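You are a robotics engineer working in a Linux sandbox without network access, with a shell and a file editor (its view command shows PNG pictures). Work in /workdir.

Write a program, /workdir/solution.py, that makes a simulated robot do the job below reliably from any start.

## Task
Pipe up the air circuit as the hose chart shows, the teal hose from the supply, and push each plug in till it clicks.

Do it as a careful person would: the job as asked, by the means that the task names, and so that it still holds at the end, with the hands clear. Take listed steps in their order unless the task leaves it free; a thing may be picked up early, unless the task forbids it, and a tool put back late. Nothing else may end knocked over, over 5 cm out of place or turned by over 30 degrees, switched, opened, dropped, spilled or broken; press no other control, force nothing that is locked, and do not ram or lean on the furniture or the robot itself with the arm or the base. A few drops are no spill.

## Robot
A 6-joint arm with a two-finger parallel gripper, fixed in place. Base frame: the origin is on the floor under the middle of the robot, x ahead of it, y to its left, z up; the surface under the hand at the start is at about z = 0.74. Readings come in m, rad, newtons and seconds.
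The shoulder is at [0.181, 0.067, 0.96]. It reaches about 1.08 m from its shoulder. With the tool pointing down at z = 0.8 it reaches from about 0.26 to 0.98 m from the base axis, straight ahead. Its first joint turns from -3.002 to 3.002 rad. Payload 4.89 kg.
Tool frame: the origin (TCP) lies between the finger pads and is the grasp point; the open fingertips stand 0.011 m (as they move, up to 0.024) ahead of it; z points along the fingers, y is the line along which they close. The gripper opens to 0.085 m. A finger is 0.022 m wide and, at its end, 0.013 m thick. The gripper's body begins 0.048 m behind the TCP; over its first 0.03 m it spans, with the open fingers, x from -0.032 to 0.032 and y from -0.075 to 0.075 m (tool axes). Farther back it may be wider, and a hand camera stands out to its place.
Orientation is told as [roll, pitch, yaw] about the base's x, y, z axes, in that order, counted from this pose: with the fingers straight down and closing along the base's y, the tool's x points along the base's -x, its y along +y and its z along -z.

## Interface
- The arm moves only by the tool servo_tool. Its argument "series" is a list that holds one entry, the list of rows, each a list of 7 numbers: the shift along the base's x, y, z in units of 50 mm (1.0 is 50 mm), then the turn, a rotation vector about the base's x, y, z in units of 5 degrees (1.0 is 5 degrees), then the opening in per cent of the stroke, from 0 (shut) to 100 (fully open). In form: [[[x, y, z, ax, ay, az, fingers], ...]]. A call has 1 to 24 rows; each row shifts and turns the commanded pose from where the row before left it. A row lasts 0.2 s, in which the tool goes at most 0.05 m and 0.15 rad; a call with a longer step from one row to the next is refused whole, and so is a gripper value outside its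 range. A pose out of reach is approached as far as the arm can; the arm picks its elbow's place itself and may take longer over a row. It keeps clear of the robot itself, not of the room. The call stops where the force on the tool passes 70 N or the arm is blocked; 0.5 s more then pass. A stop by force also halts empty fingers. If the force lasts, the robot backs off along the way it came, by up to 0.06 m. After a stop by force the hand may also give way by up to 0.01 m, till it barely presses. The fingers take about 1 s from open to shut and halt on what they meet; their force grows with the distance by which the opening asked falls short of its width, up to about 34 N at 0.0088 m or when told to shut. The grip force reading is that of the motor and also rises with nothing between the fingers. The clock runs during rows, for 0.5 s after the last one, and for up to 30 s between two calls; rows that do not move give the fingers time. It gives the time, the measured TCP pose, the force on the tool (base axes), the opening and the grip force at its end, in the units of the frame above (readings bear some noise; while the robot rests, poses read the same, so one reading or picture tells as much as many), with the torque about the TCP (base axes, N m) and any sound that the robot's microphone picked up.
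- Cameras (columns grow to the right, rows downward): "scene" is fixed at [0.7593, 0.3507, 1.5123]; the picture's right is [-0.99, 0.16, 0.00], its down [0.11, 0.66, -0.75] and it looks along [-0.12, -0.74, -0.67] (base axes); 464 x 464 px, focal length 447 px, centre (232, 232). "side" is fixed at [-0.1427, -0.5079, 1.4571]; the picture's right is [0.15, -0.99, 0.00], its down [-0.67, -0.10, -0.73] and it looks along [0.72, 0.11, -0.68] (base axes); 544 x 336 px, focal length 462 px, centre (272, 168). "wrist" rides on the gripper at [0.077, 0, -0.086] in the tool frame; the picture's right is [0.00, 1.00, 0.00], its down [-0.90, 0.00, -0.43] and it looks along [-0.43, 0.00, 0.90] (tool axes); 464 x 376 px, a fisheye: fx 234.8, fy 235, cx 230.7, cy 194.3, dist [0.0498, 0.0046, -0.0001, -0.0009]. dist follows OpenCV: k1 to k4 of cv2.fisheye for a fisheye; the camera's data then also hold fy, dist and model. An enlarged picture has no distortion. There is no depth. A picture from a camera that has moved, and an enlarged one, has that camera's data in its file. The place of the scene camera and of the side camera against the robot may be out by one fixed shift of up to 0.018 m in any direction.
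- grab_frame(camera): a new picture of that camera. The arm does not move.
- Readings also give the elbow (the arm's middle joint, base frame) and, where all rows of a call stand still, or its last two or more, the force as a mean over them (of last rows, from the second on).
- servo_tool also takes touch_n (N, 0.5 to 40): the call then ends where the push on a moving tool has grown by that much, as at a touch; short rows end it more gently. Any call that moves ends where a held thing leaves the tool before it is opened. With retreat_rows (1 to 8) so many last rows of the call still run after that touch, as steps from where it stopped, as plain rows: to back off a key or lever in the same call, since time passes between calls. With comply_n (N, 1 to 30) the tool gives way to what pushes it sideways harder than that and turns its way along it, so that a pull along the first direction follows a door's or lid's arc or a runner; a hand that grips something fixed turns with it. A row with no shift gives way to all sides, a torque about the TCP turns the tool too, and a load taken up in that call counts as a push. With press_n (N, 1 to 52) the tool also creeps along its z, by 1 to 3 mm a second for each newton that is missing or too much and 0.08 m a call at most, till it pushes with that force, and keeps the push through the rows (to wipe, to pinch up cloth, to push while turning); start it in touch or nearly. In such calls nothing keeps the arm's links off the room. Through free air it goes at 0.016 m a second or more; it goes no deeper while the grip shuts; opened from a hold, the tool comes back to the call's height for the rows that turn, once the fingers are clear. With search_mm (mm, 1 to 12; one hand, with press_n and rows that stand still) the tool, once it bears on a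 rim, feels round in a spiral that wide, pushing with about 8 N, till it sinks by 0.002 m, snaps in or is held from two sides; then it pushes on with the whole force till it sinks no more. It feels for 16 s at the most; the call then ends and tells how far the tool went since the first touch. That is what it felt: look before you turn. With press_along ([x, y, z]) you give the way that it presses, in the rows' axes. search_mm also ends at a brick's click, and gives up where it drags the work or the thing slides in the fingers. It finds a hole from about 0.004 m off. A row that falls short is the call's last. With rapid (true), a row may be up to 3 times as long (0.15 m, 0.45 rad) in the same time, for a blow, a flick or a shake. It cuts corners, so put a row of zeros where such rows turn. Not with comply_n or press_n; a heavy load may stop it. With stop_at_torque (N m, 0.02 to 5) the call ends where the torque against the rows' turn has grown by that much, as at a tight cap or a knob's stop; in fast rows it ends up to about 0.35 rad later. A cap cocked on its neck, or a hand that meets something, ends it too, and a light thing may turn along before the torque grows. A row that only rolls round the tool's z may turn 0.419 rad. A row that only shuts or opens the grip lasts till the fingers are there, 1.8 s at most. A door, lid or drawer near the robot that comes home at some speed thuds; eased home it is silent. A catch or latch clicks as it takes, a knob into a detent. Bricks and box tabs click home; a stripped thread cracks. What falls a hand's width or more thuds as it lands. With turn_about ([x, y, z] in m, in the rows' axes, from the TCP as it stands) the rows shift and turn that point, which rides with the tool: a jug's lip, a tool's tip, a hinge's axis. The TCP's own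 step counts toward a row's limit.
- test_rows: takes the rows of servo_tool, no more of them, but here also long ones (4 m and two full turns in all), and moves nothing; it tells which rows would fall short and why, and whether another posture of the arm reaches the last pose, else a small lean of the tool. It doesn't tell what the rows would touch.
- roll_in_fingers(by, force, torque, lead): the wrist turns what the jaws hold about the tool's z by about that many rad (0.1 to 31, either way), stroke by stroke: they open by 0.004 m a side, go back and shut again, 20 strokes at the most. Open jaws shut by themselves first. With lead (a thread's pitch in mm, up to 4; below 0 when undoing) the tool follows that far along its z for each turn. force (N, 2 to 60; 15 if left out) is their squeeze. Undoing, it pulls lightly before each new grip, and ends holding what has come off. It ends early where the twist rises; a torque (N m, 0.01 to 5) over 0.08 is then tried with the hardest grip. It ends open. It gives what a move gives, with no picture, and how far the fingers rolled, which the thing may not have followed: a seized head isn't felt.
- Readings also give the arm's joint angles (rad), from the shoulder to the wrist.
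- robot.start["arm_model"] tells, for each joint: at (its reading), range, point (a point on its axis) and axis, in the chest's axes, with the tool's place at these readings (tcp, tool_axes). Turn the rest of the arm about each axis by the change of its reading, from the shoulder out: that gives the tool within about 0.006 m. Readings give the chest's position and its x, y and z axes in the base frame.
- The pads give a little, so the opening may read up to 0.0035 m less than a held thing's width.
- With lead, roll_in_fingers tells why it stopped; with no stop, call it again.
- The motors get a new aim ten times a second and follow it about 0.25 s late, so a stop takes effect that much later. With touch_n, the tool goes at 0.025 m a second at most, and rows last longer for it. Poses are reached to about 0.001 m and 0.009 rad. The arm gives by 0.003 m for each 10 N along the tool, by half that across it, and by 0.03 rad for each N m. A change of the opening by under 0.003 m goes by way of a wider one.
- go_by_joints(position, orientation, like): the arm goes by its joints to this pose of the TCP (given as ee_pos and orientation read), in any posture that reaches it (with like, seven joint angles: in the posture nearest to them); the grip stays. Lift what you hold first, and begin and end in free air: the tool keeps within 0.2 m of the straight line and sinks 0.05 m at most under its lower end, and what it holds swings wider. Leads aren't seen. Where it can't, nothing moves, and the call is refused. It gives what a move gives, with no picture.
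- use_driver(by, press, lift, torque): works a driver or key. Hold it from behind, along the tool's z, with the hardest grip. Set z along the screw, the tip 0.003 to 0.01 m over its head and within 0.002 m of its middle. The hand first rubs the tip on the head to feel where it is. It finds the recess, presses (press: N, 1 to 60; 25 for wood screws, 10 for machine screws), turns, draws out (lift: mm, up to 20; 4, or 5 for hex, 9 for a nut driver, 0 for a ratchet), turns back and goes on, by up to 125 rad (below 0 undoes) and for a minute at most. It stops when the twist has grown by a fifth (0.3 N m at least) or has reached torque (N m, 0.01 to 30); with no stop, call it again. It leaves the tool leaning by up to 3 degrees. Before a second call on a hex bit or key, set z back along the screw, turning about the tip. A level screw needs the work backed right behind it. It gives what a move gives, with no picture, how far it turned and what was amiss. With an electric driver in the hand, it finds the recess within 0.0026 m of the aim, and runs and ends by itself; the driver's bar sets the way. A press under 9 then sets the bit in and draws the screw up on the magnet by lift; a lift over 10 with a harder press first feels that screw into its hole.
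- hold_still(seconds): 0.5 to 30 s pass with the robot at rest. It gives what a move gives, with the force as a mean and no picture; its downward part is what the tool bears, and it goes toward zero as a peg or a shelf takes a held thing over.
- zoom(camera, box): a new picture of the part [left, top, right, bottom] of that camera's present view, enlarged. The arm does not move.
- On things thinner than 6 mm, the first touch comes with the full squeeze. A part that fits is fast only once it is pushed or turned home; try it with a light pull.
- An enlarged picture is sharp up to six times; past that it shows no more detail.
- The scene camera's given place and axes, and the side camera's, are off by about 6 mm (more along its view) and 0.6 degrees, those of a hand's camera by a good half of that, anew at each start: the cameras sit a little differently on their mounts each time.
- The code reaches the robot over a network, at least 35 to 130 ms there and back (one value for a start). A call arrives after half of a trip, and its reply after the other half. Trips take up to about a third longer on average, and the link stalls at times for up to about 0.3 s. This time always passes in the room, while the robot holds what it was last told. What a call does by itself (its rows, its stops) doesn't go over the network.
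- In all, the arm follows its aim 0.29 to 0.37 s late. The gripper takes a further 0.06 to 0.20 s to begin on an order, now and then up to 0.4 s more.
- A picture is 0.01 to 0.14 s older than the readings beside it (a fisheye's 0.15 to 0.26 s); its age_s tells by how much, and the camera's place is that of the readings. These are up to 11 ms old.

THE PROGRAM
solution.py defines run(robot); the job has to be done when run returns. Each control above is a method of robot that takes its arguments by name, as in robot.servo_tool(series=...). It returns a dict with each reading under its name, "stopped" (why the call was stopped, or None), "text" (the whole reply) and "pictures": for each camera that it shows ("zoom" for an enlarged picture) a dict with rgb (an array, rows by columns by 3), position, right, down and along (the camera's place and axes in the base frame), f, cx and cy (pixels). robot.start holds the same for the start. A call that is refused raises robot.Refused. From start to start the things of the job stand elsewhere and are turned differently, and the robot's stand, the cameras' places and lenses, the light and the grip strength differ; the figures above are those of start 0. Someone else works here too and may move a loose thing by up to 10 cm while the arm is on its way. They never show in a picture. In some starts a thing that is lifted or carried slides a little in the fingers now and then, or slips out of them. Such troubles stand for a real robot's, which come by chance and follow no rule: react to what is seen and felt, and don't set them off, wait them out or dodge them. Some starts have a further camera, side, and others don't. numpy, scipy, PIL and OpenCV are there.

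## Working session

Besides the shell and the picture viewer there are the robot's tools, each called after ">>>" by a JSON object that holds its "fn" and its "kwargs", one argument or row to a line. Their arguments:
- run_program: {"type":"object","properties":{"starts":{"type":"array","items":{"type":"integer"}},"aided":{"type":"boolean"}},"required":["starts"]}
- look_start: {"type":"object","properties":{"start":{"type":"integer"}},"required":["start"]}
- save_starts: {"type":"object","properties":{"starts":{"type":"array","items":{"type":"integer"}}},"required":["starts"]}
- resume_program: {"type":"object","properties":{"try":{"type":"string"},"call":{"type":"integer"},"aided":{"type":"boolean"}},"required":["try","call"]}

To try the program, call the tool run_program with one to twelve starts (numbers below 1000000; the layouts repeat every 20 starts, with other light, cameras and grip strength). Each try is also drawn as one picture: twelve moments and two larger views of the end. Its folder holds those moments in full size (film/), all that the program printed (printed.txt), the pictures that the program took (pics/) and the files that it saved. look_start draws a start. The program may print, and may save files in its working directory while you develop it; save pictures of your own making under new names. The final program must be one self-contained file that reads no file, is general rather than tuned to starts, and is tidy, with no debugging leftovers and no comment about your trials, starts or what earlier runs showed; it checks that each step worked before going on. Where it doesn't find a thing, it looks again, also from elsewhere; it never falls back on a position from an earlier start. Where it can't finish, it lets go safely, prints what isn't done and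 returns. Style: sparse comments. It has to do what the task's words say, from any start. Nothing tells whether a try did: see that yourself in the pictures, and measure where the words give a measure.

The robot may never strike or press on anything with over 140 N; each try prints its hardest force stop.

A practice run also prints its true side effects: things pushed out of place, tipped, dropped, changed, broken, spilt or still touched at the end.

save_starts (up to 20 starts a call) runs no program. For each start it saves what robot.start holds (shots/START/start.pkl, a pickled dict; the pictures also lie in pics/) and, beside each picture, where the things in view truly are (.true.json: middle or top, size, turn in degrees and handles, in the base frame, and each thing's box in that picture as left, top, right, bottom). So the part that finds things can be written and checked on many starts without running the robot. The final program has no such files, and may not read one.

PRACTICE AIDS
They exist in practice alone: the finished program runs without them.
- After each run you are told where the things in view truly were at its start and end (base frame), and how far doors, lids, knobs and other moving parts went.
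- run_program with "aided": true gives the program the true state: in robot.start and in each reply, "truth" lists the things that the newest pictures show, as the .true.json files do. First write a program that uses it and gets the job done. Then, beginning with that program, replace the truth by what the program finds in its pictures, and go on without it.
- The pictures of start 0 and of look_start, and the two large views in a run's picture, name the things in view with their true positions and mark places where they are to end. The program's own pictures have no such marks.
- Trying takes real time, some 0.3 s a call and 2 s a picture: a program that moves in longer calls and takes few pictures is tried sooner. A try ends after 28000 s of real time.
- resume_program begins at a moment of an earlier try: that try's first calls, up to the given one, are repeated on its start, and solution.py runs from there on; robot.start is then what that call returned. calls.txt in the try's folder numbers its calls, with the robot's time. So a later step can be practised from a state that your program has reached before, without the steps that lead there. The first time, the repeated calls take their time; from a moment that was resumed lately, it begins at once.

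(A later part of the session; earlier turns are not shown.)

```bash
cd /workdir && ls && ls dev runs && cat build.sh && wc -l dev/p*_*.py && cat dev/p1_core.py
```

```text
build.sh
dev
mont.py
pics
runs
shots
show.sh
solution.py
start0
tmp
dev:
base0.py
dbg.py
p1_core.py
p2_board.py
p3_plugs.py
p4_space.py
p5_chart.py
p6_plan.py
p7_job.py
probe1.py
ringf.py
survey0.py
t1.py
t10.py
t11.py
t12.py
t13.py
t14.py
t15.py
t2.py
t3.py
t4.py
t5.py
t6.py
t7.py
t8.py
t9.py
tools.py

runs:
002_start2
003_start0
004_start0
005_start0
006_start0
007_start0
008_start0
009_start15
010_start15
011_start0
012_start0
012_start1
012_start2
012_start3
012_start4
012_start5
012_start6
012_start7
012_start8
012_start9
013_start0
#!/bin/bash
cd /workdir; cat dev/p[1-9]_*.py dev/dbg.py > solution.py; python3 -c "import ast;ast.parse(open('solution.py').read())" && wc -l solution.py
  288 dev/p1_core.py
  115 dev/p2_board.py
  193 dev/p3_plugs.py
  159 dev/p4_space.py
   98 dev/p5_chart.py
  110 dev/p6_plan.py
  304 dev/p7_job.py
 1267 total
"""Pipes up the pneumatic trainer: four hoses, eight push-in plugs."""
import functools
import itertools

import cv2
import numpy as np
from scipy import ndimage
from scipy.optimize import least_squares
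from scipy.spatial import cKDTree
from scipy.spatial.transform import Rotation

UP = np.array([0.0, 0.0, 1.0])
TOOL_DOWN = np.diag([-1.0, 1.0, -1.0])
CAMERA_AT = np.array([0.077, 0.0, -0.086])
CAMERA_AXES = np.array([[0.0, -0.9028, -0.43], [1.0, 0.0, 0.0], [0.0, -0.43, 0.9028]])
STROKE = 0.085


class Trouble(Exception):
    """A step did not work out; the caller may look again and retry."""


# ---------------------------------------------------------------- geometry

def unit(v):
    v = np.asarray(v, float)
    return v / (np.linalg.norm(v, axis=-1, keepdims=True) + 1e-12)


def norm(v):
    return np.linalg.norm(v, axis=-1)


def heading(angle):
    return np.array([np.cos(angle), np.sin(angle), 0.0])


def azimuth(v):
    return np.arctan2(v[1], v[0])


def angle_between(a, b):
    return np.arccos(np.clip(unit(a) @ unit(b), -1, 1))


def turn(rotvec):
    return Rotation.from_rotvec(rotvec).as_matrix()


def turn_between(a, b):
    return turn(unit(np.cross(a, b)) * angle_between(a, b))


def rotvec_to(R_from, R_to):
    return Rotation.from_matrix(R_to @ R_from.T).as_rotvec()


def frame(z, x):
    z = unit(z)
    x = unit(x - z * (z @ x))
    return np.column_stack([x, np.cross(z, x), z])


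def flat(v):
    return np.array([v[0], v[1], 0.0])


def at_height(p, z):
    return np.array([p[0], p[1], z])


# ---------------------------------------------------------------- arm

class Kinematics:
    """Closed-form kinematics of the arm in its elbow-up posture."""

    def __init__(self, start):
        model = start["arm_model"]
        used = [i for i, a in enumerate(model["axis"]) if np.any(a)]
        pts, axes = np.array(model["point"])[used], np.array(model["axis"])[used]
        self.range = np.array(model["range"])[used]
        self.origin = np.array(start["chest position"]) + pts[0]
        offs = (pts - pts[0]) @ axes[1]
        planar = pts - pts[0] - np.outer(offs, axes[1])
        self.upper_side, self.fore_side, self.wrist_side = offs[1], offs[2], offs[4]
        self.upper, self.fore = norm(np.diff(planar[1:4], axis=0))
        self.link = abs((pts[5] - pts[4]) @ axes[4])
        self.hand = abs((model["tcp"] - pts[4]) @ axes[5])

    def solve(self, p, R):
        """Joint angles, joint centres and the margin to the limits for N poses."""
        z = R[:, :, 2]
        wrist = p - self.hand * z
        w = wrist - self.origin
        rho = np.maximum(norm(w[:, :2]), self.wrist_side + 1e-6)
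        q1 = np.arctan2(w[:, 1], w[:, 0]) - np.arcsin(self.wrist_side / rho)
        er = np.column_stack([np.cos(q1), np.sin(q1), 0 * q1])
        et = np.cross(UP, er)
        q5 = np.arccos(np.clip(np.sum(z * et, 1), -1, 1))
        link = unit(np.cross(z, et))
        pitch = np.arctan2(-link[:, 2], np.sum(link * er, 1))
        w1 = w - self.link * link
        r, h = np.sum(w1 * er, 1), w1[:, 2]
        span = np.hypot(r, h)
        q3 = np.arccos(np.clip((span ** 2 - self.upper ** 2 - self.fore ** 2) / (2 * self.upper * self.fore), -1, 1))
        q2 = np.arctan2(r, h) - np.arctan2(self.fore * np.sin(q3), self.upper + self.fore * np.cos(q3))
        q4 = q2 + q3 - pitch
        x = R[:, :, 0]
        q6 = np.arctan2(np.sum(np.cross(-link, x) * z, 1), np.sum(-link * x, 1))
        q = np.column_stack([q1, q2, q3, q4, q5, q6])
        margin = np.minimum(q - self.range[:, 0], self.range[:, 1] - q).min(1)
        margin = np.minimum.reduce([margin, q3 - 0.25, q5 - 0.3, np.pi - 0.3 - q5, (rho - self.wrist_side - 0.08) * 5])
        elbow = self.origin + self.upper * (np.sin(q2)[:, None] * er + np.cos(q2)[:, None] * UP)
        fore_end = self.origin + r[:, None] * er + h[:, None] * UP
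        joints = dict(elbow=elbow + self.fore_side * et, fore_end=fore_end + self.fore_side * et,
                      wrist1=fore_end + self.wrist_side * et, wrist2=wrist, side=et, link=link)
        return q, joints, margin

    def orientation(self, q):
        er = heading(q[0])
        et = np.cross(UP, er)
        pitch = q[1] + q[2] - q[3]
        link = np.cos(pitch) * er - np.sin(pitch) * UP
        z = np.cos(q[4]) * et + np.sin(q[4]) * np.cross(et, link)
        return frame(z, turn(z * q[5]) @ -link)

    def between(self, p0, R0, p1, R1, by_joints=False, step=0.035, swing=0.12):
        """Eased poses on a straight line, turning the short way or as the wrist's joints would."""
        w = rotvec_to(R0, R1)
        q = self.solve(np.array([p0, p1]), np.array([R0, R1]))[0]
        amount = max(norm(w), np.abs(q[1] - q[0]).max() * by_joints)
        n = int(np.ceil(max(norm(p1 - p0) / step, amount / swing, 0.5) * 1.25))
        speed = np.minimum(np.minimum(np.arange(1, n + 1), np.arange(n, 0, -1)), 3.0)
        return [(p0 + (p1 - p0) * s, self.orientation(q[0] + (q[1] - q[0]) * s) if by_joints and s < 0.9999 else turn(w * s) @ R0)
                for s in np.cumsum(speed) / speed.sum()]


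class View:
    """A picture with its camera. Hand-camera views follow the current mount calibration."""

    def __init__(self, pic, mount=None):
        self.rgb = pic["rgb"]
        self.f, self.cx, self.cy = pic["f"], pic["cx"] - 0.5, pic["cy"] - 0.5
        self.dist = pic.get("dist")
        self.given_at = np.array(pic["position"], float)
        self.given_axes = Rotation.from_matrix(np.column_stack([pic["right"], pic["down"], pic["along"]])).as_matrix()
        self.set_mount(mount)

    def set_mount(self, mount):
        self.at, self.axes = self.given_at, self.given_axes
        if mount is not None:
            self.at = self.given_at + self.given_axes @ mount[:3] + mount[6:9]
            self.axes = self.given_axes @ turn(mount[3:6])

    def depth(self, P):
        return (P - self.at) @ self.axes[:, 2]

    def project(self, P):
        q = (P - self.at) @ self.axes
        if self.dist is None:
            xy = q[..., :2] / np.maximum(q[..., 2:], 1e-3)
        else:
            th = np.arctan2(norm(q[..., :2]), q[..., 2])
            bent = th * (1 + sum(k * th ** (2 * i + 2) for i, k in enumerate(self.dist)))
            xy = unit(q[..., :2]) * bent[..., None]
        return xy * self.f + [self.cx, self.cy]

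    def ray(self, uv):
        xy = (np.asarray(uv, float) - [self.cx, self.cy]) / self.f
        return unit(np.concatenate([xy, np.ones_like(xy[..., :1])], -1) @ self.axes.T)

    def on_level(self, uv, z):
        d = self.ray(uv)
        return self.at + d * (z - self.at[2]) / np.minimum(d[..., 2:], -1e-3)

    def inside(self, uv, border=0):
        h, w = self.rgb.shape[:2]
        return (uv[..., 0] >= border) & (uv[..., 0] <= w - 1 - border) & (uv[..., 1] >= border) & (uv[..., 1] <= h - 1 - border)


def sample(image, uv, channel=None):
    h, w = image.shape[:2]
    x, y = np.clip(uv[..., 0], 0, w - 1.001), np.clip(uv[..., 1], 0, h - 1.001)
    i, j = y.astype(int), x.astype(int)
    a, b = y - i, x - j
    depth = image.size // (h * w)
    at, values = (i * w + j) * depth + (0 if channel is None else channel), image.reshape(-1)
    upper = values[at] * (1 - b) + values[at + depth] * b
    lower = values[at + w * depth] * (1 - b) + values[at + (w + 1) * depth] * b
    return upper * (1 - a) + lower * a


class Arm:
    """Moves the tool, keeps the latest readings and takes pictures."""

    def __init__(self, robot):
        self.robot = robot
        self.kin = Kinematics(robot.start)
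        self.sounds = []
        self.read(robot.start)
        self.aim_p, self.aim_R = self.p, self.R
        self.opening = self.width
        self.lens = robot.start["pictures"]["wrist"]
        self.mount = np.zeros(9)
        self.mount[6:9] = self.p + self.R @ CAMERA_AT - self.lens["position"]

    def read(self, reply):
        self.p = np.array(reply["ee_pos"], float)
        self.R = Rotation.from_euler("xyz", reply["orientation"]).as_matrix() @ TOOL_DOWN
        self.force = np.array(reply.get("mean force", reply["force"]), float)
        self.width = reply["gripper_width"]
        self.stopped = reply.get("stopped")
        self.text = reply.get("text", "")
        self.sounds += [line for line in self.text.splitlines() if line.startswith("heard")]

    def heard(self, *words):
        return any(word in line for line in self.sounds for word in words)

    def send(self, rows, **options):
        grip = float(np.clip(100 * self.opening / STROKE, 0, 100))
        series = [[float(a) for a in (*(d / 0.05), *(np.degrees(w) / 5), grip)] for d, w in rows]
        self.read(self.robot.servo_tool(series=[series], **options))
        for d, w in rows:
            self.aim_p, self.aim_R = self.aim_p + d, turn(w) @ self.aim_R
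        cut = bool(self.stopped) or "out of reach" in self.text
        if cut or "press_n" in options:
            self.aim_p, self.aim_R = self.p, self.R
        return not cut

    def rows_through(self, poses):
        rows, p, R = [], self.aim_p, self.aim_R
        for p1, R1 in poses:
            d, w = p1 - p, rotvec_to(R, R1)
            n = int(max(1, np.ceil(norm(d) / 0.048), np.ceil(norm(w) / 0.14)))
            rows += [(d / n, w / n)] * n
            p, R = p1, R1
        return rows

    def follow(self, poses, rest=1, **options):
        """Runs through the poses, one row each. False if the arm was stopped on the way."""
        rows = self.rows_through(poses) + [(np.zeros(3), np.zeros(3))] * rest
        return all(self.send(rows[i:i + 24], **options) for i in range(0, len(rows), 24))

    def move(self, p, R=None, step=0.035, rest=1, **options):
        R = self.aim_R if R is None else R
        return self.follow(self.kin.between(self.aim_p, self.aim_R, np.asarray(p, float), R, step=step), rest, **options)

    def wait(self, rows=2):
        self.follow([], rows)

    def set_opening(self, opening):
        self.opening = opening
        self.wait(3)

    def trim(self, p, R, within=0.0005, tries=3):
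        """Removes what the servo left of the way to a pose."""
        for _ in range(tries):
            d, w = p - self.p, rotvec_to(self.R, R)
            if norm(d) < within and norm(w) < 0.015:
                break
            self.follow([(self.aim_p + 0.8 * d, turn(w * (norm(w) > 0.012)) @ self.aim_R)], 2)
        self.aim_p, self.aim_R = self.p, self.R

    def zoom(self, target, radius):
        """An enlarged hand-camera picture of a ball round the target."""
        axes = self.R @ CAMERA_AXES
        lens = View({**self.lens, "position": self.p + self.R @ CAMERA_AT,
                     "right": axes[:, 0], "down": axes[:, 1], "along": axes[:, 2]})
        u, v = lens.project(target)
        h, w = lens.rgb.shape[:2]
        half = np.clip(lens.f * np.arctan(radius / norm(target - lens.at)), 36, h / 2 - 8)
        u, v = np.clip(u, half, w - half), np.clip(v, half, h - half)
        reply = self.robot.zoom(camera="wrist", box=[int(round(a)) for a in (u - half, v - half, u + half, v + half)])
        view = View(reply["pictures"]["zoom"], self.mount)
        view.tool_p, view.tool_R, view.opening = self.p, self.R, self.width
        return view


def looking_pose(target, away, distance, side):
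    """Tool pose with the camera at that distance and bearing, the target clear above the fingers."""
    sight = unit([-0.19, 0.0, 0.98])
    R = frame(-away, side) @ frame(sight, np.array([1.0, 0.0, 0.0])).T
    return target + distance * unit(away) - R @ CAMERA_AT, R


def bearing(az, elevation):
    return np.cos(elevation) * heading(az) + np.sin(elevation) * UP
```

```bash
cd /workdir && cat dev/p2_board.py dev/p3_plugs.py
```

```text
# ---------------------------------------------------------------- board

SOCKETS = {"B": (-0.045, 0.0), "A": (0.0, 0.0), "P": (0.045, 0.0), "AIR": (0.135, 0.0),
           "PULL": (-0.115, -0.09), "PUSH": (-0.015, -0.09), "OUT": (0.06, -0.09), "IN": (0.13, -0.09)}
LAYOUT = np.array([(u, v, 0.0) for u, v in SOCKETS.values()])
SOCKET_HEIGHT = 0.0725


class Board:
    """The trainer's frame: origin in the mouth of socket A, x along the valve, y to the front."""

    def __init__(self, origin, yaw):
        self.origin, self.yaw = origin, yaw
        self.axes = turn(UP * yaw)
        self.along, self.front = self.axes[:, 0], self.axes[:, 1]
        self.sockets = dict(zip(SOCKETS, self.place(LAYOUT)))
        self.middle = self.place(LAYOUT.mean(0))
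        self.table = origin[2] - SOCKET_HEIGHT

    def place(self, local):
        return self.origin + np.asarray(local, float) @ self.axes.T

    def local(self, P):
        return (P - self.origin) @ self.axes


def plan_view(view, centre, half, z, pitch):
    """The picture laid onto a level plane, and the place of each of its pixels."""
    t = np.arange(-half, half, pitch)
    P = np.stack([*np.meshgrid(centre[0] + t, centre[1] + t), np.full((len(t), len(t)), z)], -1)
    return warp(view, P), P


def warp(view, P):
    uv = view.project(P).astype(np.float32)
    return cv2.remap(view.rgb.astype(np.float32), uv[..., 0], uv[..., 1], cv2.INTER_LINEAR)


def blueness(rgb):
    return np.clip((rgb[..., 2] - rgb[..., 1]) / (rgb[..., 2] + 25), 0, 0.45) / 0.45


def ring_candidates(view, centre, z):
    rgb, P = plan_view(view, centre, 0.36, z, 0.001)
    r = norm(np.mgrid[-16:17, -16:17].T)

    def mean_over(image, r0, r1):
        kernel = ((r >= r0) & (r <= r1)).astype(np.float32)
        return cv2.filter2D(image, -1, kernel / kernel.sum())
    blue = blueness(rgb)
    ring = mean_over(blue, 4.5, 7.5)
    hole = 1 - (mean_over(rgb[..., 2], 0, 2.5) + 5) / (mean_over(rgb[..., 2], 4.5, 7.5) + 5)
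    score = ring - 1.5 * mean_over(blue, 11, 15) + 0.5 * np.minimum(hole, 0.4) * (ring > 0.2)
    peaks = (score == ndimage.maximum_filter(score, 25)) & (score > 0.2) & (hole > 0.04)
    return P[peaks], score[peaks]


def spot_board(view, centre):
    """The board whose sockets best match the blue rings in a view from above, or None."""
    P, score = ring_candidates(view, centre, centre[2])
    best, board = 2.5, None
    for i, j in itertools.permutations(range(len(P)), 2):
        if abs(norm(P[i] - P[j]) - norm(LAYOUT[2] - LAYOUT[0])) < 0.008:
            guess = Board((P[i] + P[j]) / 2, azimuth(P[j] - P[i]))
            near = norm(guess.place(LAYOUT)[:, None] - P) < 0.005 + 0.1 * norm(LAYOUT)[:, None]
            if near.any(1).sum() >= 6 and (score * near).max(1).sum() > best:
                best, board = (score * near).max(1).sum(), guess
    return board


def ring_centre(view, near, reach):
    """Pixel of the middle of the socket mouth close to a point, or None."""
    pitch = 0.00025
    if not view.inside(view.project(near), 8) or view.depth(near) < 0.05:
        return None
    rgb, P = plan_view(view, near, reach + 0.008, near[2], pitch)
    r = norm(np.mgrid[-28:29, -28:29].T) * pitch
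    collar, mouth = (r > 0.0046) & (r < 0.0066), r < 0.0040
    kernel = (collar / collar.sum() - mouth / mouth.sum()).astype(np.float32)
    score = cv2.matchTemplate(blueness(rgb), kernel, cv2.TM_CCORR)
    _, best, _, (j, i) = cv2.minMaxLoc(score)
    if best < 0.3 or not (0 < i < score.shape[0] - 1 and 0 < j < score.shape[1] - 1):
        return None
    di, dj = ndimage.center_of_mass(np.clip(score - 0.8 * best, 0, None))
    return view.project(P[28, 28] + pitch * np.array([dj, di, 0]))


def reading_offset(views):
    """Shift from the frame of the camera's stated place to that of the tool readings."""
    A = np.vstack([np.hstack([v.tool_R, np.eye(3)]) for v in views])
    b = np.concatenate([v.tool_p - v.given_at for v in views])
    return np.linalg.lstsq(A, b, rcond=None)[0][3:]


def calibrate(views, board, mount):
    """Fits the board's place and the camera's mount to the socket rings in the views."""
    for reach in (0.014, 0.004):
        for v in views:
            v.set_mount(mount)
        seen = [(v, k, ring_centre(v, s, reach)) for v in views for k, s in enumerate(board.place(LAYOUT))]
        seen = [o for o in seen if o[2] is not None]
        if len(seen) < 6:
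            raise Trouble("too few sockets in sight")

        def misfit(x):
            for v in views:
                v.set_mount(np.r_[x[:6], mount[6:]])
            S = Board(x[6:9], x[9]).place(LAYOUT)
            return np.r_[np.ravel([(v.project(S[k]) - uv) / 0.25 for v, k, uv in seen]), x[:3] / 0.004, x[3:6] / 0.008]
        x = least_squares(misfit, np.r_[mount[:6], board.origin, board.yaw], loss="soft_l1", x_scale=0.001).x
        error = norm(misfit(x)[:-6].reshape(-1, 2)) * 0.25
        board, mount = Board(x[6:9], x[9]), np.r_[x[:6], mount[6:]]
    return board, mount, error


# ---------------------------------------------------------------- plugs and hoses in pictures

PLUG_RADIUS, BODY, TIP, TAIL = 0.0075, 0.013, 0.026, 0.019
HOSE_RADIUS, HOSE_LENGTH = 0.003, 0.288
LIGHT, DARK, WARM, YELLOW, TEAL, COOL = range(6)
HOSE_CHANNELS = {"yellow": (YELLOW, WARM), "teal": (TEAL, COOL)}


class Plug:
    """Middle of the black body, direction of the tip, and the hose as far as it is known."""

    def __init__(self, centre, way, colour, score=0.0):
        self.centre, self.way, self.colour, self.score = centre, way, colour, score
        self.tip, self.tail = centre + TIP * way, centre - TAIL * way
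        self.hose = self.tail - np.outer(np.arange(0, 0.03, 0.005), way)
        self.mate = None


def ramp(x, low, high):
    return np.clip((x - low) / (high - low), 0, 1)


def colour_maps(view, grey):
    """Channels of a picture, with the table's grey as the white point."""
    c = view.rgb.astype(np.float32) / np.float32(grey)
    r, g, b, top = c[..., 0], c[..., 1], c[..., 2], c.max(-1)
    warm = (np.minimum(r, 1.3 * g) - b) / (top + 0.15)
    cool = (np.minimum(g, b) - r) / (top + 0.1) * ramp(g / (b + 0.02), 0.6, 0.72)
    yellow, teal = ramp(warm, 0.18, 0.42), ramp(cool, 0.12, 0.32)
    dark = ramp(top, 0.62, 0.42) * (1 - np.maximum(yellow, teal))
    return np.dstack([np.log(c.mean(-1) + 0.25), dark, np.maximum(warm, 0), yellow, teal, np.maximum(cool, 0)])


def plug_probes(colour, gap):
    """Weighted sample points on a plug: along, across, toward the camera as seen from behind
    and from ahead, channel, weight. Edges are pairs of points that far (mm) to either side."""
    hue, tint = HOSE_CHANNELS[colour]
    areas, edges = [], []

    def edge(s, a, behind, ahead, ds, da, channel, weight):
        for k in (1, -1):
            edges.append((s + k * gap * ds, a + k * gap * da, behind, ahead, channel, k * weight))
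    for side in (1, -1):
        for s in (-10, -5, 0, 5, 10):
            areas.append((s, 4.5 * side, 6, 6, DARK, 0.025))
            edge(s, 7.45 * side, 0, 0, 0, side, LIGHT, 0.04)
        for s in (-15, -17.5):
            areas.append((s, 3 * side, 5, 5, YELLOW, 0.06))
            edge(s, 5.9 * side, 0, 0, 0, side, WARM, -0.05)
        for s in (-22, -25, -28):
            areas += [(s, side, 3, 3, hue, 0.04), (s, 7 * side, 0, 0, hue, -0.03)]
            edge(s, 3 * side, 0, 0, 0, side, tint, -0.05)
        for s in (16, 20):
            areas.append((s, side, 3, 3, DARK, -0.03))
        areas.append((0, 4 * side, 6, 6, YELLOW, -0.05))
        edge(12.9, 1.5 * side, 6.6, 3.2, 1, 0, LIGHT, 0.05)
        edge(12.8, 5.2 * side, 4.6, -4.6, 1, 0, LIGHT, 0.04)
        for a in (1, 3.5):
            edge(-13, a * side, 5.5 - a / 3, 6.8 - a / 4, -1, 0, WARM, 0.07)
    return np.array(areas), np.array(edges)


def plug_scores(view, centres, ways, probes):
    sight = unit(view.at - centres)
    across = unit(np.cross(ways, sight))
    toward = np.cross(across, ways)
    lift = np.where(np.sum(sight * ways, 1)[:, None] < 0, probes[:, 2], probes[:, 3])
    P = centres[:, None] + 0.001 * (probes[:, :1] * ways[:, None] + probes[:, 1:2] * across[:, None] + lift[..., None] * toward[:, None])
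    return sample(view.maps, view.project(P), probes[:, 4].astype(int)) @ probes[:, 5]


def match_plug(views, centres, ways, colour, gap):
    """How well each view shows a plug at each of these poses."""
    probes = np.vstack(plug_probes(colour, gap))
    return np.array([plug_scores(v, centres, ways, probes) for v in views])


def maximise(score, spread, rounds=10, count=160):
    """Cross-entropy search round zero."""
    rng = np.random.default_rng(0)
    mean, cov = np.zeros(len(spread)), np.diag(np.square(spread))
    for _ in range(rounds):
        x = rng.multivariate_normal(mean, cov, count)
        best = x[np.argsort(-score(x))[:count // 8]]
        cov = 0.75 * (best - mean).T @ (best - mean) / len(best) + 0.25 * cov
        mean = best.mean(0)
    return mean


def refine_plug(views, plug, shift=0.002, tilt=0.15):
    """Best fit near a plug's pose. A single view cannot tell height, so that stays."""
    free = np.array([1, 1, len(views) > 1], float)
    pixel = 1000 * min(v.depth(plug.centre) / v.f for v in views)
    centre, way = plug.centre, plug.way
    for gap, scale in ((max(1.5, pixel), 1.0), (max(0.5, 0.8 * pixel), 0.3)):
        def poses(x):
            return centre + x[..., :3] * free, unit(way + x[..., 3:] * free)

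        def score(x):
            return match_plug(views, *poses(x), plug.colour, gap).mean(0) - 2 * (x[:, 3:] @ way) ** 2
        centre, way = poses(maximise(score, scale * np.repeat([shift, tilt], 3)))
    fits = match_plug(views, centre[None], way[None], plug.colour, max(1.5, pixel))[:, 0]
    return Plug(centre, way, plug.colour, fits.mean())


def directions(count):
    k = np.arange(count) + 0.5
    z, a = 1 - 2 * k / count, 2.39996 * k
    return np.column_stack([np.sqrt(1 - z * z) * np.cos(a), np.sqrt(1 - z * z) * np.sin(a), z])


def find_plugs(views, places, ways, colours, most=6, least=0.62):
    """Plugs whose brass nut lies at one of the places, best first."""
    def seen(P, channel):
        return np.mean([sample(v.maps, v.project(P), channel) * v.inside(v.project(P)) for v in views], 0)
    nuts = places[seen(places, YELLOW) > 0.55]
    near_dark = np.mean([sample(cv2.dilate(v.maps[..., DARK], np.ones((k, k))), v.project(nuts))
                         for v in views for k in [int(0.016 * v.f / v.depth(places.mean(0))) | 1]], 0)
    nuts = nuts[near_dark > 0.6]
    nuts = nuts[::len(nuts) // 6000 + 1]
    body = seen(nuts[:, None] + 0.009 * ways, DARK) + seen(nuts[:, None] + 0.022 * ways, DARK)
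    guesses = []
    for colour in colours:
        rough = body + seen(nuts[:, None] - 0.009 * ways, HOSE_CHANNELS[colour][0])
        order = np.argsort(-rough, axis=None)[:6000]
        i, j = np.unravel_index(order[rough.flat[order] > 1.9], rough.shape)
        centres = nuts[i] + 0.016 * ways[j]
        scores = match_plug(views, centres, ways[j], colour, 2.0).mean(0)
        guesses += [(s, c, w, colour) for s, c, w in zip(scores, centres, ways[j]) if s > least - 0.2]
    tried, plugs = [], []
    for _, centre, way, colour in sorted(guesses, key=lambda g: -g[0]):
        if len(tried) < 2 * most and all(norm(centre - c) > 0.009 for c in tried):
            tried.append(centre)
            plugs.append(refine_plug(views, Plug(centre, way, colour)))
    plugs.sort(key=lambda p: -p.score)
    return [p for k, p in enumerate(plugs) if p.score > least and all(norm(p.centre - q.centre) > 0.011 for q in plugs[:k])][:most]


def trace_hose(views, plug, ends):
    """Follows a hose from its plug. Gives the line, and (cost, line) for each of the ends that it reaches."""
    step, hue = 0.005, HOSE_CHANNELS[plug.colour][0]
    if len(views) == 1:
        bends = np.column_stack([np.linspace(-0.48, 0.48, 9), np.zeros(9)])
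    else:
        bends = np.array([(0, 0)] + [(r * np.cos(a + r), r * np.sin(a + r)) for r in (0.13, 0.33) for a in np.arange(6) * np.pi / 3])
    paths, ahead, costs = plug.tail[None, None], -plug.way[None], np.zeros(1)
    line, reached = plug.hose, {}
    for k in range(int(1.2 * HOSE_LENGTH / step)):
        left = unit(np.cross(UP + 1e-3 * (len(views) - 1), ahead))
        ahead = unit(ahead[:, None] + bends[:, :1] * left[:, None] + bends[:, 1:] * np.cross(ahead, left)[:, None]).reshape(-1, 3)
        heads = np.repeat(paths[:, -1], len(bends), 0) + step * ahead
        on = np.mean([sample(v.maps, v.project(heads + d * unit(np.cross(v.at - heads, ahead))), hue)
                      for v in views for d in (-0.002, 0, 0.002)], 0)
        costs = (costs[:, None] + 4 * norm(bends) ** 2).ravel() + 1 - on
        order = np.argsort(costs)[:800]
        cells = np.round(np.column_stack([heads[order] / 0.0015, ahead[order] / 0.15]))
        keep = order[np.sort(np.unique(cells, axis=0, return_index=True)[1])[:150]]
        paths = np.concatenate([paths[keep // len(bends)], heads[keep, None]], 1)
        ahead, costs = ahead[keep], costs[keep]
        if costs[0] > 8 + 0.3 * k:
            break
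        if costs[0] < 2 + 0.2 * k and k * step < HOSE_LENGTH:
            line = paths[0]
        for end in ends if k * step > 0.85 * HOSE_LENGTH else []:
            total = costs + 10 * (1 - ahead @ end.way) + (norm(paths[:, -1] - end.tail) / 0.003) ** 2
            if total.min() < reached.get(end, (24,))[0]:
                reached[end] = total.min(), paths[total.argmin()]
    return line, reached


def lying_plugs(view, centre, half, table):
    """The plugs on the table in a view from above. Only those with a hose of full length count."""
    t = np.arange(-half, half, 0.002)
    places = np.stack([*np.meshgrid(centre[0] + t, centre[1] + t), np.full((len(t), len(t)), table + PLUG_RADIUS)], -1)
    ways = np.array([heading(a) for a in np.arange(0, 2 * np.pi, 0.12)])
    plugs = find_plugs([view], places.reshape(-1, 3), ways, HOSE_CHANNELS, most=10)
    pairs, kept = [], []
    for plug in plugs:
        plug.hose, reached = trace_hose([view], plug, [p for p in plugs if p is not plug and p.colour == plug.colour])
        pairs += [(cost - 20 * (plug.score + end.score), line, plug, end) for end, (cost, line) in reached.items()]

    def is_new(plug, line):
        return plug not in kept and all(np.mean(norm(line[:, None] - p.hose).min(1) < 0.004) < 0.4 for p in kept)
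    for _, line, a, b in sorted(pairs, key=lambda pair: pair[0]):
        if is_new(a, line) and is_new(b, line):
            a.mate, b.mate, a.hose, b.hose = b, a, line, line[::-1]
            kept += [a, b]
    for plug in plugs:
        if plug.score > 0.9 and len(plug.hose) > 30 and is_new(plug, plug.hose):
            kept.append(plug)
    return kept
```

```bash
cd /workdir && cat dev/p4_space.py dev/p5_chart.py dev/p6_plan.py
```

```text
# ---------------------------------------------------------------- free space

PLATE = (-0.197, 0.178, -0.130, 0.059, -0.0425)
PARTS = [(-0.100, 0.065, -0.015, 0.015, -0.0135), (-0.028, -0.017, -0.030, -0.014, -0.022), (0.017, 0.028, -0.030, -0.014, -0.022),
         (0.042, 0.148, -0.105, -0.075, -0.014), (0.089, 0.101, -0.096, -0.084, -0.001), (-0.129, -0.101, -0.104, -0.076, -0.014),
         (-0.029, -0.001, -0.104, -0.076, -0.014), (-0.178, -0.029, -0.100, -0.080, -0.018), (0.118, 0.152, -0.017, 0.017, -0.014),
         (0.152, 0.172, -0.140, 0.005, -0.022)]
PAD_HALF, PAD_END = 0.011, 0.024
REAR = -0.5


def hand_boxes(opening):
    """The hand's +y half as boxes in the tool frame, the two finger boxes first."""
    h = 500 * opening
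    boxes = [(-11, h, -14, 11, h + 6.5, 24), (-11, h, -20, 11, h + 13, 18), (-13, h + 4, -35, 13, h + 31, -18),
             (-19, h / 2, -85, 19, h + 20, -28), (-14, 35, -94, 14, 75, -35), (-32, 0, -100, 32, 42, -48),
             (-54, 0, -120, -30, 17, -84), (-38, 0, -190, 38, 38, -100), (61, 0, -117, 99, 15, -79), (38, 0, -130, 70, 9, -100)]
    return np.array(boxes).reshape(-1, 2, 3) / 1000


def box_gap(P, low, high):
    d = np.maximum(low - P, P - high)
    return norm(np.maximum(d, 0)) + np.minimum(d.max(-1), 0)


def box_corners(low, high):
    return np.array(list(itertools.product(*zip(low, high))))


def hand_corners(opening):
    return np.array([box_corners(*box) * [1, side, 1] for box in hand_boxes(opening) for side in (1, -1)])


@functools.lru_cache(maxsize=None)
def hand_field(opening):
    """Distance to the hand on a grid in the tool frame, and the grid's first corner and pitch."""
    low, pitch = np.array([-0.07, 0.0, -0.2], np.float32), 0.002
    P = low + np.float32(pitch) * np.moveaxis(np.indices((93, 46, 121), np.float32), 0, -1)
    return np.min([box_gap(P, *box) for box in np.float32(hand_boxes(opening))], 0), low, pitch


def shell(low, high, pitch):
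    axes = [np.linspace(a, b, int(np.ceil((b - a) / pitch)) + 1) for a, b in zip(low, high)]
    P = np.stack(np.meshgrid(*axes), -1).reshape(-1, 3)
    return P[box_gap(P, low - np.array([0, 0, 1]), high) > -1e-6]


def balls(centres, radius):
    return np.column_stack([centres, np.full(len(centres), radius)])


def plug_balls(plug):
    return balls(plug.centre + np.outer([-0.014, -0.007, 0, 0.007, 0.013, 0.019], plug.way), PLUG_RADIUS)


def arch(a, b):
    """Rough line of the hose between two plugs."""
    s = np.linspace(0, 1, 40)[:, None]

    def curve(k):
        return ((1 - s) ** 3 * a.tail + 3 * s * (1 - s) ** 2 * (a.tail - k * a.way)
                + 3 * s * s * (1 - s) * (b.tail - k * b.way) + s ** 3 * b.tail)
    return min((curve(k) for k in np.arange(0.03, 0.25, 0.005)), key=lambda c: abs(norm(np.diff(c, axis=0)).sum() - HOSE_LENGTH))


class Space:
    """The things in the room as balls, and how far the hand and the arm keep from them."""

    def __init__(self, kin, board):
        self.kin, self.board = kin, board
        plate = shell(np.array([PLATE[0], PLATE[2], PLATE[4]]), np.array(PLATE[1::2] + PLATE[4:]), 0.007)
        rim = plate[box_gap(plate[:, :2], PLATE[0:4:2], PLATE[1::2]) > -1e-6]
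        parts = [shell(np.array([u0, v0, PLATE[4] + 0.007]), np.array([u1, v1, top]), 0.007) for u0, u1, v0, v1, top in PARTS]
        self.things = {name: balls([p - 0.007 * UP], 0.0095) for name, p in board.sockets.items()}
        self.things["board"] = balls(board.place(np.vstack([rim, *parts])), 0.0005)
        self.things["stand"] = balls(at_height(kin.origin, 0) + np.outer(np.arange(0.6, 0.9, 0.08), UP), 0.16)

    def cloud(self, without=()):
        return np.vstack([np.zeros((0, 4))] + [b for name, b in self.things.items() if name not in without])

    def height_over_floor(self, P):
        low, high = np.array([PLATE[0], PLATE[2], -1.0]), np.array(PLATE[1::2] + PLATE[4:])
        local = self.board.local(P)
        return np.minimum.reduce([P[..., 2] - self.board.table, box_gap(local, low, high), local[..., 1] - REAR])

    def point_gaps(self, P, without=(), floor=True):
        gaps = self.height_over_floor(P) if floor else np.ones(P.shape[:-1])
        cloud = self.cloud(without)
        for radius in np.unique(cloud[:, 3]):
            tree = cKDTree(cloud[cloud[:, 3] == radius, :3], balanced_tree=False)
            gaps = np.minimum(gaps, tree.query(P, distance_upper_bound=0.12 + radius)[0] - radius)
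        return gaps

    def gaps(self, p, R, opening, without=(), load=None):
        """Least clearance at each tool pose, or -1 where the arm cannot take it."""
        _, joints, margin = self.kin.solve(p, R)
        gaps = np.full(len(p), -1.0)
        able = np.flatnonzero(margin > 0.03)
        if not len(able):
            return gaps
        p, R, joints = p[able], R[able], {k: v[able] for k, v in joints.items()}
        cloud = np.float32(self.cloud(without))
        cloud = cloud[box_gap(cloud[:, :3], p.min(0), p.max(0)) < 0.25 + cloud[:, 3]]
        field, low, pitch = hand_field(round(opening, 3))
        hand = np.empty(len(p))
        for k in range(len(p)):
            local = (cloud[:, :3] - np.float32(p[k])) @ np.float32(R[k])
            local[:, 1] = np.abs(local[:, 1])
            cell = np.rint((local - low) / pitch)
            near = np.clip(cell, 0, np.float32(field.shape) - 1)
            hand[k] = np.min(field[tuple(near.astype(int).T)] + pitch * np.abs(cell - near) @ np.float32([0.7] * 3) - cloud[:, 3], initial=1)
        corners = self.height_over_floor(p[:, None, None] + np.einsum("nij,bcj->nbci", R, hand_corners(opening))).min(2)
        corners[:, :4] = 5 * corners[:, :4] + 0.008
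        chain = [p - 0.19 * R[:, :, 2], joints["wrist2"], joints["wrist1"], joints["fore_end"]]
        chain += [joints["fore_end"] + s * (joints["elbow"] - joints["fore_end"]) for s in (0.2, 0.4, 0.6, 0.8, 1)]
        arm = self.point_gaps(np.stack(chain, 1), ("stand", *without)) - [0.045, 0.066, 0.066, 0.066, 0.05, 0.05, 0.06, 0.07, 0.085]
        gaps[able] = np.minimum.reduce([hand, corners.min(1), arm.min(1) - 0.005])
        if load is not None:
            carried = self.point_gaps(p[:, None] + load[:, :3] @ R.transpose(0, 2, 1), without) - load[:, 3]
            gaps[able] = np.minimum(gaps[able], carried.min(1))
        return gaps

    def sight_is_free(self, target, eyes, without=()):
        steps = np.r_[np.arange(0.012, 0.1, 0.005), np.arange(0.1, 0.2, 0.01)][:, None]
        return self.point_gaps(target + steps * unit(eyes - target)[:, None], without).min(1) > 0.001

    def detours(self, p0, R0, p1, R1):
        yield []
        top, halfway = max(p0[2], p1[2]), turn(rotvec_to(R0, R1) / 2) @ R0
        for rise in (0.0, 0.03, 0.07, 0.12, 0.2):
            yield [(at_height((p0 + p1) / 2, top + rise), halfway)]
            for back in (0.0, 0.06):
                yield [(at_height(p0 - back * R0[:, 2], top + rise + back), R0), (at_height(p1 - back * R1[:, 2], top + rise + back), R1)]
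        rng = np.random.default_rng(0)
        for spread in np.linspace(0.02, 0.14, 60):
            shifts = spread * (rng.normal(size=(2, 3)) + 0.7 * UP + 0.5 * self.board.front)
            yield [(p0 + shifts[0], R0), (p1 + shifts[1], R1)] if rng.random() < 0.5 else [((p0 + p1) / 2 + shifts[0], halfway)]

    def route(self, p0, R0, p1, R1, opening, load=None, allowed=None, room=0.02, **pace):
        """Poses of a way that keeps clear of everything, and by how much it falls short of that."""
        ends = self.gaps(np.array([p0, p1]), np.array([R0, R1]), opening, load=load)
        best = (-np.inf, None)
        for vias in self.detours(p0, R0, p1, R1):
            stops = [(p0, R0), *vias, (p1, R1)]
            for by_joints in (False, True)[:1 + (norm(rotvec_to(R0, R1)) > 0.8)]:
                poses = [pose for a, b in zip(stops, stops[1:]) for pose in self.kin.between(*a, *b, by_joints, **pace)]
                p, R = (np.array(a) for a in zip((p0, R0), *poses))
                q, _, margin = self.kin.solve(p, R)
                if np.abs(np.diff(q, axis=0)).max() > 0.45 or margin[1:].min() < 0.03 or (allowed and not allowed(p, R)):
                    continue
                p, R = np.vstack([p[1:], (p[1:] + p[:-1]) / 2]), np.vstack([R[1:], R[1:]])
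                need = np.minimum(room, np.minimum(ends[0] + 0.15 * norm(p - p0), ends[1] + 0.15 * norm(p - p1))) - 0.002
                slack = np.min(self.gaps(p, R, opening, load=load) - need)
                if slack >= 0:
                    return poses, 0.0
                best = max(best, (slack, poses), key=lambda b: b[0])
        return best[1], -best[0]


# ---------------------------------------------------------------- chart and table

CHART_DOTS = LAYOUT * [1.03, 1.17, 0]
CHART_SHEET = np.array([(-0.215, -0.197, 0.0), (0.206, 0.104, 0.0)])
CHART_SLOPE, CHART_DOT_HEIGHT = np.radians(60), 0.094


def chart_dots(view, board):
    """Pixels of the chart's port dots in the order of the board's sockets, or None."""
    _, _, stats, blobs = cv2.connectedComponentsWithStats(np.uint8(blueness(view.rgb.astype(np.float32)) > 0.55))
    w, h, area = stats[:, 2:].T
    blobs = blobs[(area > 20) & (area < 500) & (area > 0.6 * w * h) & (np.maximum(w, h) < 1.8 * np.minimum(w, h))]
    blobs = blobs[norm(blobs[:, None] - view.project(board.place(LAYOUT))).min(1) > 15][:14]
    for four in itertools.permutations(blobs, 4):
        H = cv2.getPerspectiveTransform(np.float32(LAYOUT[[0, 3, 7, 4], :2]), np.float32(four))
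        miss = norm(cv2.perspectiveTransform(LAYOUT[None, :, :2], H)[0][:, None] - blobs)
        if miss.min(1).max() < 2 and len(set(miss.argmin(1))) == len(LAYOUT):
            return blobs[miss.argmin(1)]
    return None


def read_chart(view, board):
    """The links as (socket, socket, colour), the chart as balls, and its corners."""
    dots = chart_dots(view, board)
    if dots is None:
        raise Trouble("the hose chart is not in sight")

    def place(x, local):
        return at_height(x, board.table + CHART_DOT_HEIGHT) + local @ (turn(UP * x[2]) @ turn([-CHART_SLOPE, 0, 0])).T
    x = least_squares(lambda x: (view.project(place(x, CHART_DOTS)) - dots).ravel(), [*board.place([0, -0.3, 0])[:2], board.yaw]).x
    s = np.linspace(0.18, 0.82, 25)[:, None]
    drawn = []
    for (i, a), (j, b) in itertools.combinations(enumerate(CHART_DOTS), 2):
        bows = np.linspace(-0.06, 0.06, 61)[:, None, None] * unit(np.cross(UP, b - a))
        uv = view.project(place(x, a + s * (b - a) + 4 * s * (1 - s) * bows))
        drawn += [(sample(view.maps, uv, hue).mean(1).max(), i, j, colour) for colour, (hue, _) in HOSE_CHANNELS.items()]
    links, names = [], list(SOCKETS)
    for cover, i, j, colour in sorted(drawn, reverse=True):
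        if cover > 0.6 and not any({names[i], names[j]} & set(link) for link in links):
            links.append((names[i], names[j], colour))
    if 2 * len(links) < len(SOCKETS):
        raise Trouble("could not read every line of the hose chart")
    face = place(x, shell(*CHART_SHEET, 0.02))
    edge = face[np.abs(np.abs((face - face.mean(0)) @ heading(x[2])) - np.ptp(CHART_SHEET[:, 0]) / 2) < 0.001]
    sides = [at_height(p, z) for p in edge for z in np.arange(board.table, p[2], 0.025)]
    body = np.vstack([face, sides])
    return links, balls(body, 0.016), np.vstack([body, body - [0, 0, 1] * (body - board.table) - 0.06 * heading(x[2] + np.pi / 2)])


def table_grey(view, board):
    u, v = np.meshgrid(np.arange(-0.3, 0.3, 0.005), np.arange(PLATE[3] + 0.02, PLATE[3] + 0.09, 0.005))
    uv = view.project(board.place(np.stack([u, v, 0 * u - SOCKET_HEIGHT], -1)))
    return np.array([np.median(sample(view.rgb, uv[view.inside(uv)], c)) for c in range(3)])


def outline_mask(view, bodies, grow):
    mask = np.zeros(view.rgb.shape[:2], np.uint8)
    for P in bodies:
        P = P[view.depth(P) > 0.01]
        if len(P):
            cv2.fillConvexPoly(mask, cv2.convexHull(np.int32(np.clip(view.project(P), -3000, 3000))), 1)
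    return cv2.dilate(mask, np.ones((grow, grow))) > 0


class Table:
    """Which parts of the table round the board have been seen bare, and which hold bulky things."""

    def __init__(self, board):
        self.board = board
        self.u, self.v = np.meshgrid(np.arange(-0.8, 0.8, 0.005), np.arange(REAR, 0.35, 0.005))
        self.places = board.place(np.stack([self.u, self.v, 0 * self.u - SOCKET_HEIGHT], -1))
        self.bare, self.covered = np.zeros((2, *self.u.shape), bool)

    def note(self, view, known):
        uv = view.project(self.places)
        fingers = view.tool_p + hand_corners(view.opening)[:8] @ view.tool_R.T
        seen = view.inside(uv) & (sample(np.float32(outline_mask(view, [*known, *fingers], 9)), uv) < 0.5)
        light = np.exp(sample(view.maps, uv, LIGHT)) - 0.25
        odd = (light < 0.68) | (light > 1.45) | (sample(view.maps, uv, WARM) > 0.15)
        bulky = ndimage.binary_opening(odd & seen, np.ones((9, 9)))
        self.bare |= seen & ~ndimage.binary_dilation(bulky, iterations=3)
        self.covered |= bulky

    def bulky_things(self):
        """Their height is not known, so they count as tall. The floor lies beyond the front edge."""
        solid = self.covered & ~self.bare & (self.v < 0)
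        rim = solid & ~ndimage.binary_erosion(solid) & ndimage.binary_dilation(self.bare, iterations=6)
        feet = self.places[rim]
        feet = feet[np.unique(np.round(feet[:, :2] / 0.025), axis=0, return_index=True)[1]]
        return balls((feet[:, None] + np.outer(np.arange(0, 0.34, 0.03), UP)).reshape(-1, 3), 0.025)

    def room_at(self, P):
        """Distance from points to the nearest place that is not bare table."""
        local = self.board.local(P)
        cells = np.stack([local[..., 0] - self.u[0, 0], local[..., 1] - self.v[0, 0]], -1) / 0.005
        return sample(0.005 * ndimage.distance_transform_edt(self.bare), cells)


# ---------------------------------------------------------------- planning

OPEN, SHUT = 0.024, 0.015
SLANTS = np.radians([32, 40, 48, 58, 68])
AZIMUTHS = np.radians(np.arange(0, 360, 10))
ENOUGH = 0.012


def in_hand(slant, depth):
    """A plug in the tool frame, its axis that deep behind the pads' outer corner and its shoulder clear of them."""
    way, wrist = np.array([np.sin(slant), 0, np.cos(slant)]), np.array([np.cos(slant), 0, -np.sin(slant)])
    through = np.array([-PAD_HALF, 0, PAD_END]) + depth * wrist
    leaves = min((PAD_END - through[2]) / way[2], (PAD_HALF - through[0]) / way[0])
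    return Plug(through + (leaves - 0.0055) * way, way, None)


def holding_pose(plug, wrist, held):
    """Tool pose that has the held plug at this plug's place, with the wrist on that side of it."""
    R = frame(plug.way, wrist) @ frame(held.way, np.array([1.0, 0.0, -1.0])).T
    return plug.centre - R @ held.centre, R


def stacked(poses):
    return tuple(np.array(a) for a in zip(*poses))


def wrapped(angle):
    return (angle + np.pi) % (2 * np.pi) - np.pi


class Planner:
    """Rates grips and approaches by their clearance in metres, less small costs."""

    def __init__(self, space):
        self.space, self.board = space, space.board

    def seat(self, name, colour=None):
        return Plug(self.board.sockets[name] + (BODY + 0.0005) * UP, -UP, colour)

    def access(self, poses, without=(), backs=(0.0, 0.02, 0.05)):
        """Clearance of the open hand at the poses and on its straight way there."""
        p, R = stacked(poses)
        gaps = self.space.gaps(np.vstack([p - b * R[:, :, 2] for b in backs]), np.vstack([R] * len(backs)), OPEN, without)
        return gaps.reshape(len(backs), -1).min(0)

    def grips(self, plug, without=(), slants=SLANTS, depths=(0.007, 0.010), count=24):
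        """All ways to take a plug, as (rating, clearance, wrist side, plug in the hand)."""
        axes = frame(plug.way, UP + 1e-4 * self.board.front)
        wrists = [axes @ heading(a) for a in np.arange(count) * 2 * np.pi / count]
        options = [(w, s, d) for w in wrists if w[2] > -0.6 for s in slants for d in depths]
        gaps = self.access([holding_pose(plug, w, in_hand(s, d)) for w, s, d in options], without)
        return [(min(g, ENOUGH) + 0.5 * (d - 0.01) - 0.006 * abs(s - 0.7), g, w, in_hand(s, d)) for g, (w, s, d) in zip(gaps, options)]

    def insertions(self, name, held, other=None):
        """Clearance at a socket for each azimuth of the wrist; the hose may already lead to another socket."""
        seat = self.seat(name)
        self.space.things["trial"] = balls(arch(seat, self.seat(other))[6:], HOSE_RADIUS) if other else np.zeros((0, 4))
        gaps = self.access([holding_pose(seat, heading(a), held) for a in AZIMUTHS], (name, "own hose"))
        del self.space.things["trial"]
        return gaps

    def landing(self, name, az):
        """Where the free plug comes to stand when its mate is put into a socket."""
        way = unit(-UP - 0.28 * heading(az))
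        tip = self.seat(name).tip + 0.054 * heading(az) - 0.05 * UP
        u, v, _ = self.board.local(tip)
        if PLATE[0] < u < PLATE[1] and PLATE[2] < v < PLATE[3]:
            tip[2] = self.board.origin[2] + PLATE[4]
        return Plug(tip - TIP * way, way, None)

    def landing_ratings(self, first, second):
        """For each azimuth round the first socket: how well a plug standing there can be fetched."""
        space, seat, ratings = self.space, self.seat(first), []
        hoses = [name for name in space.things if not name.startswith("link")]
        for az in AZIMUTHS:
            plug = self.landing(first, az)
            stem = np.array([plug.tail, plug.centre, plug.tip + 0.02 * UP, plug.centre + 0.02 * UP])
            rating = space.point_gaps(stem, ("own hose",), floor=False).min() - PLUG_RADIUS - 0.004
            stops = [Plug(plug.centre + s * (self.seat(second).centre - plug.centre), -UP, None) for s in (0, 0.3, 0.6)]
            swept = np.vstack([np.vstack([arch(seat, p)[8:], p.centre]) for p in stops])
            rating = min(rating, space.point_gaps(swept, hoses, floor=False).min() - HOSE_RADIUS)
            if rating > 0:
                space.things["trial"] = np.vstack([plug_balls(seat), balls(arch(plug, seat)[6:], HOSE_RADIUS)])
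                fetch = sorted(g[1] for g in self.grips(plug, ("own hose",), SLANTS[:2], (0.01,), 12))
                rating = min(rating, np.mean(fetch[-3:]))
                del space.things["trial"]
            ratings.append(rating)
        return np.clip(ratings, -0.02, ENOUGH)

    def first_place(self, link, held, dangle, landings):
        """Best (rating, socket, wrist azimuth) for a plug whose mate hangs at that angle from the wrist."""
        options = []
        for name in link[:2]:
            gaps = np.minimum(self.insertions(name, held), ENOUGH)
            spread = sum(np.interp(AZIMUTHS + dangle + d, AZIMUTHS, landings[name], period=2 * np.pi) for d in (-0.15, 0, 0.15)) / 3
            frontal = np.cos(AZIMUTHS - azimuth(self.board.front))
            rating = np.minimum(gaps, spread + 0.004) + 0.3 * (gaps + spread) + 0.002 * frontal
            options += [(r, name, a) for r, a, g in zip(rating, AZIMUTHS, gaps) if g > 0.001]
        return max(options, default=(-1.0, None, None))

    def second_place(self, name, other, held, bend):
        """Best (rating, wrist azimuth) at the second socket; bend is the hose's present angle from the wrist."""
        gaps = np.minimum(self.insertions(name, held, other), ENOUGH)
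        bends = (azimuth(self.board.sockets[other] - self.board.sockets[name]) - AZIMUTHS) % (2 * np.pi)
        twist = np.abs(bends - bend % (2 * np.pi))
        rating = gaps - 0.002 * twist ** 2 + 0.002 * np.cos(AZIMUTHS - azimuth(self.board.front))
        rating[(gaps < 0.001) | (np.cos(bends) > 0.5)] -= 1
        return rating.max(), AZIMUTHS[rating.argmax()]
```

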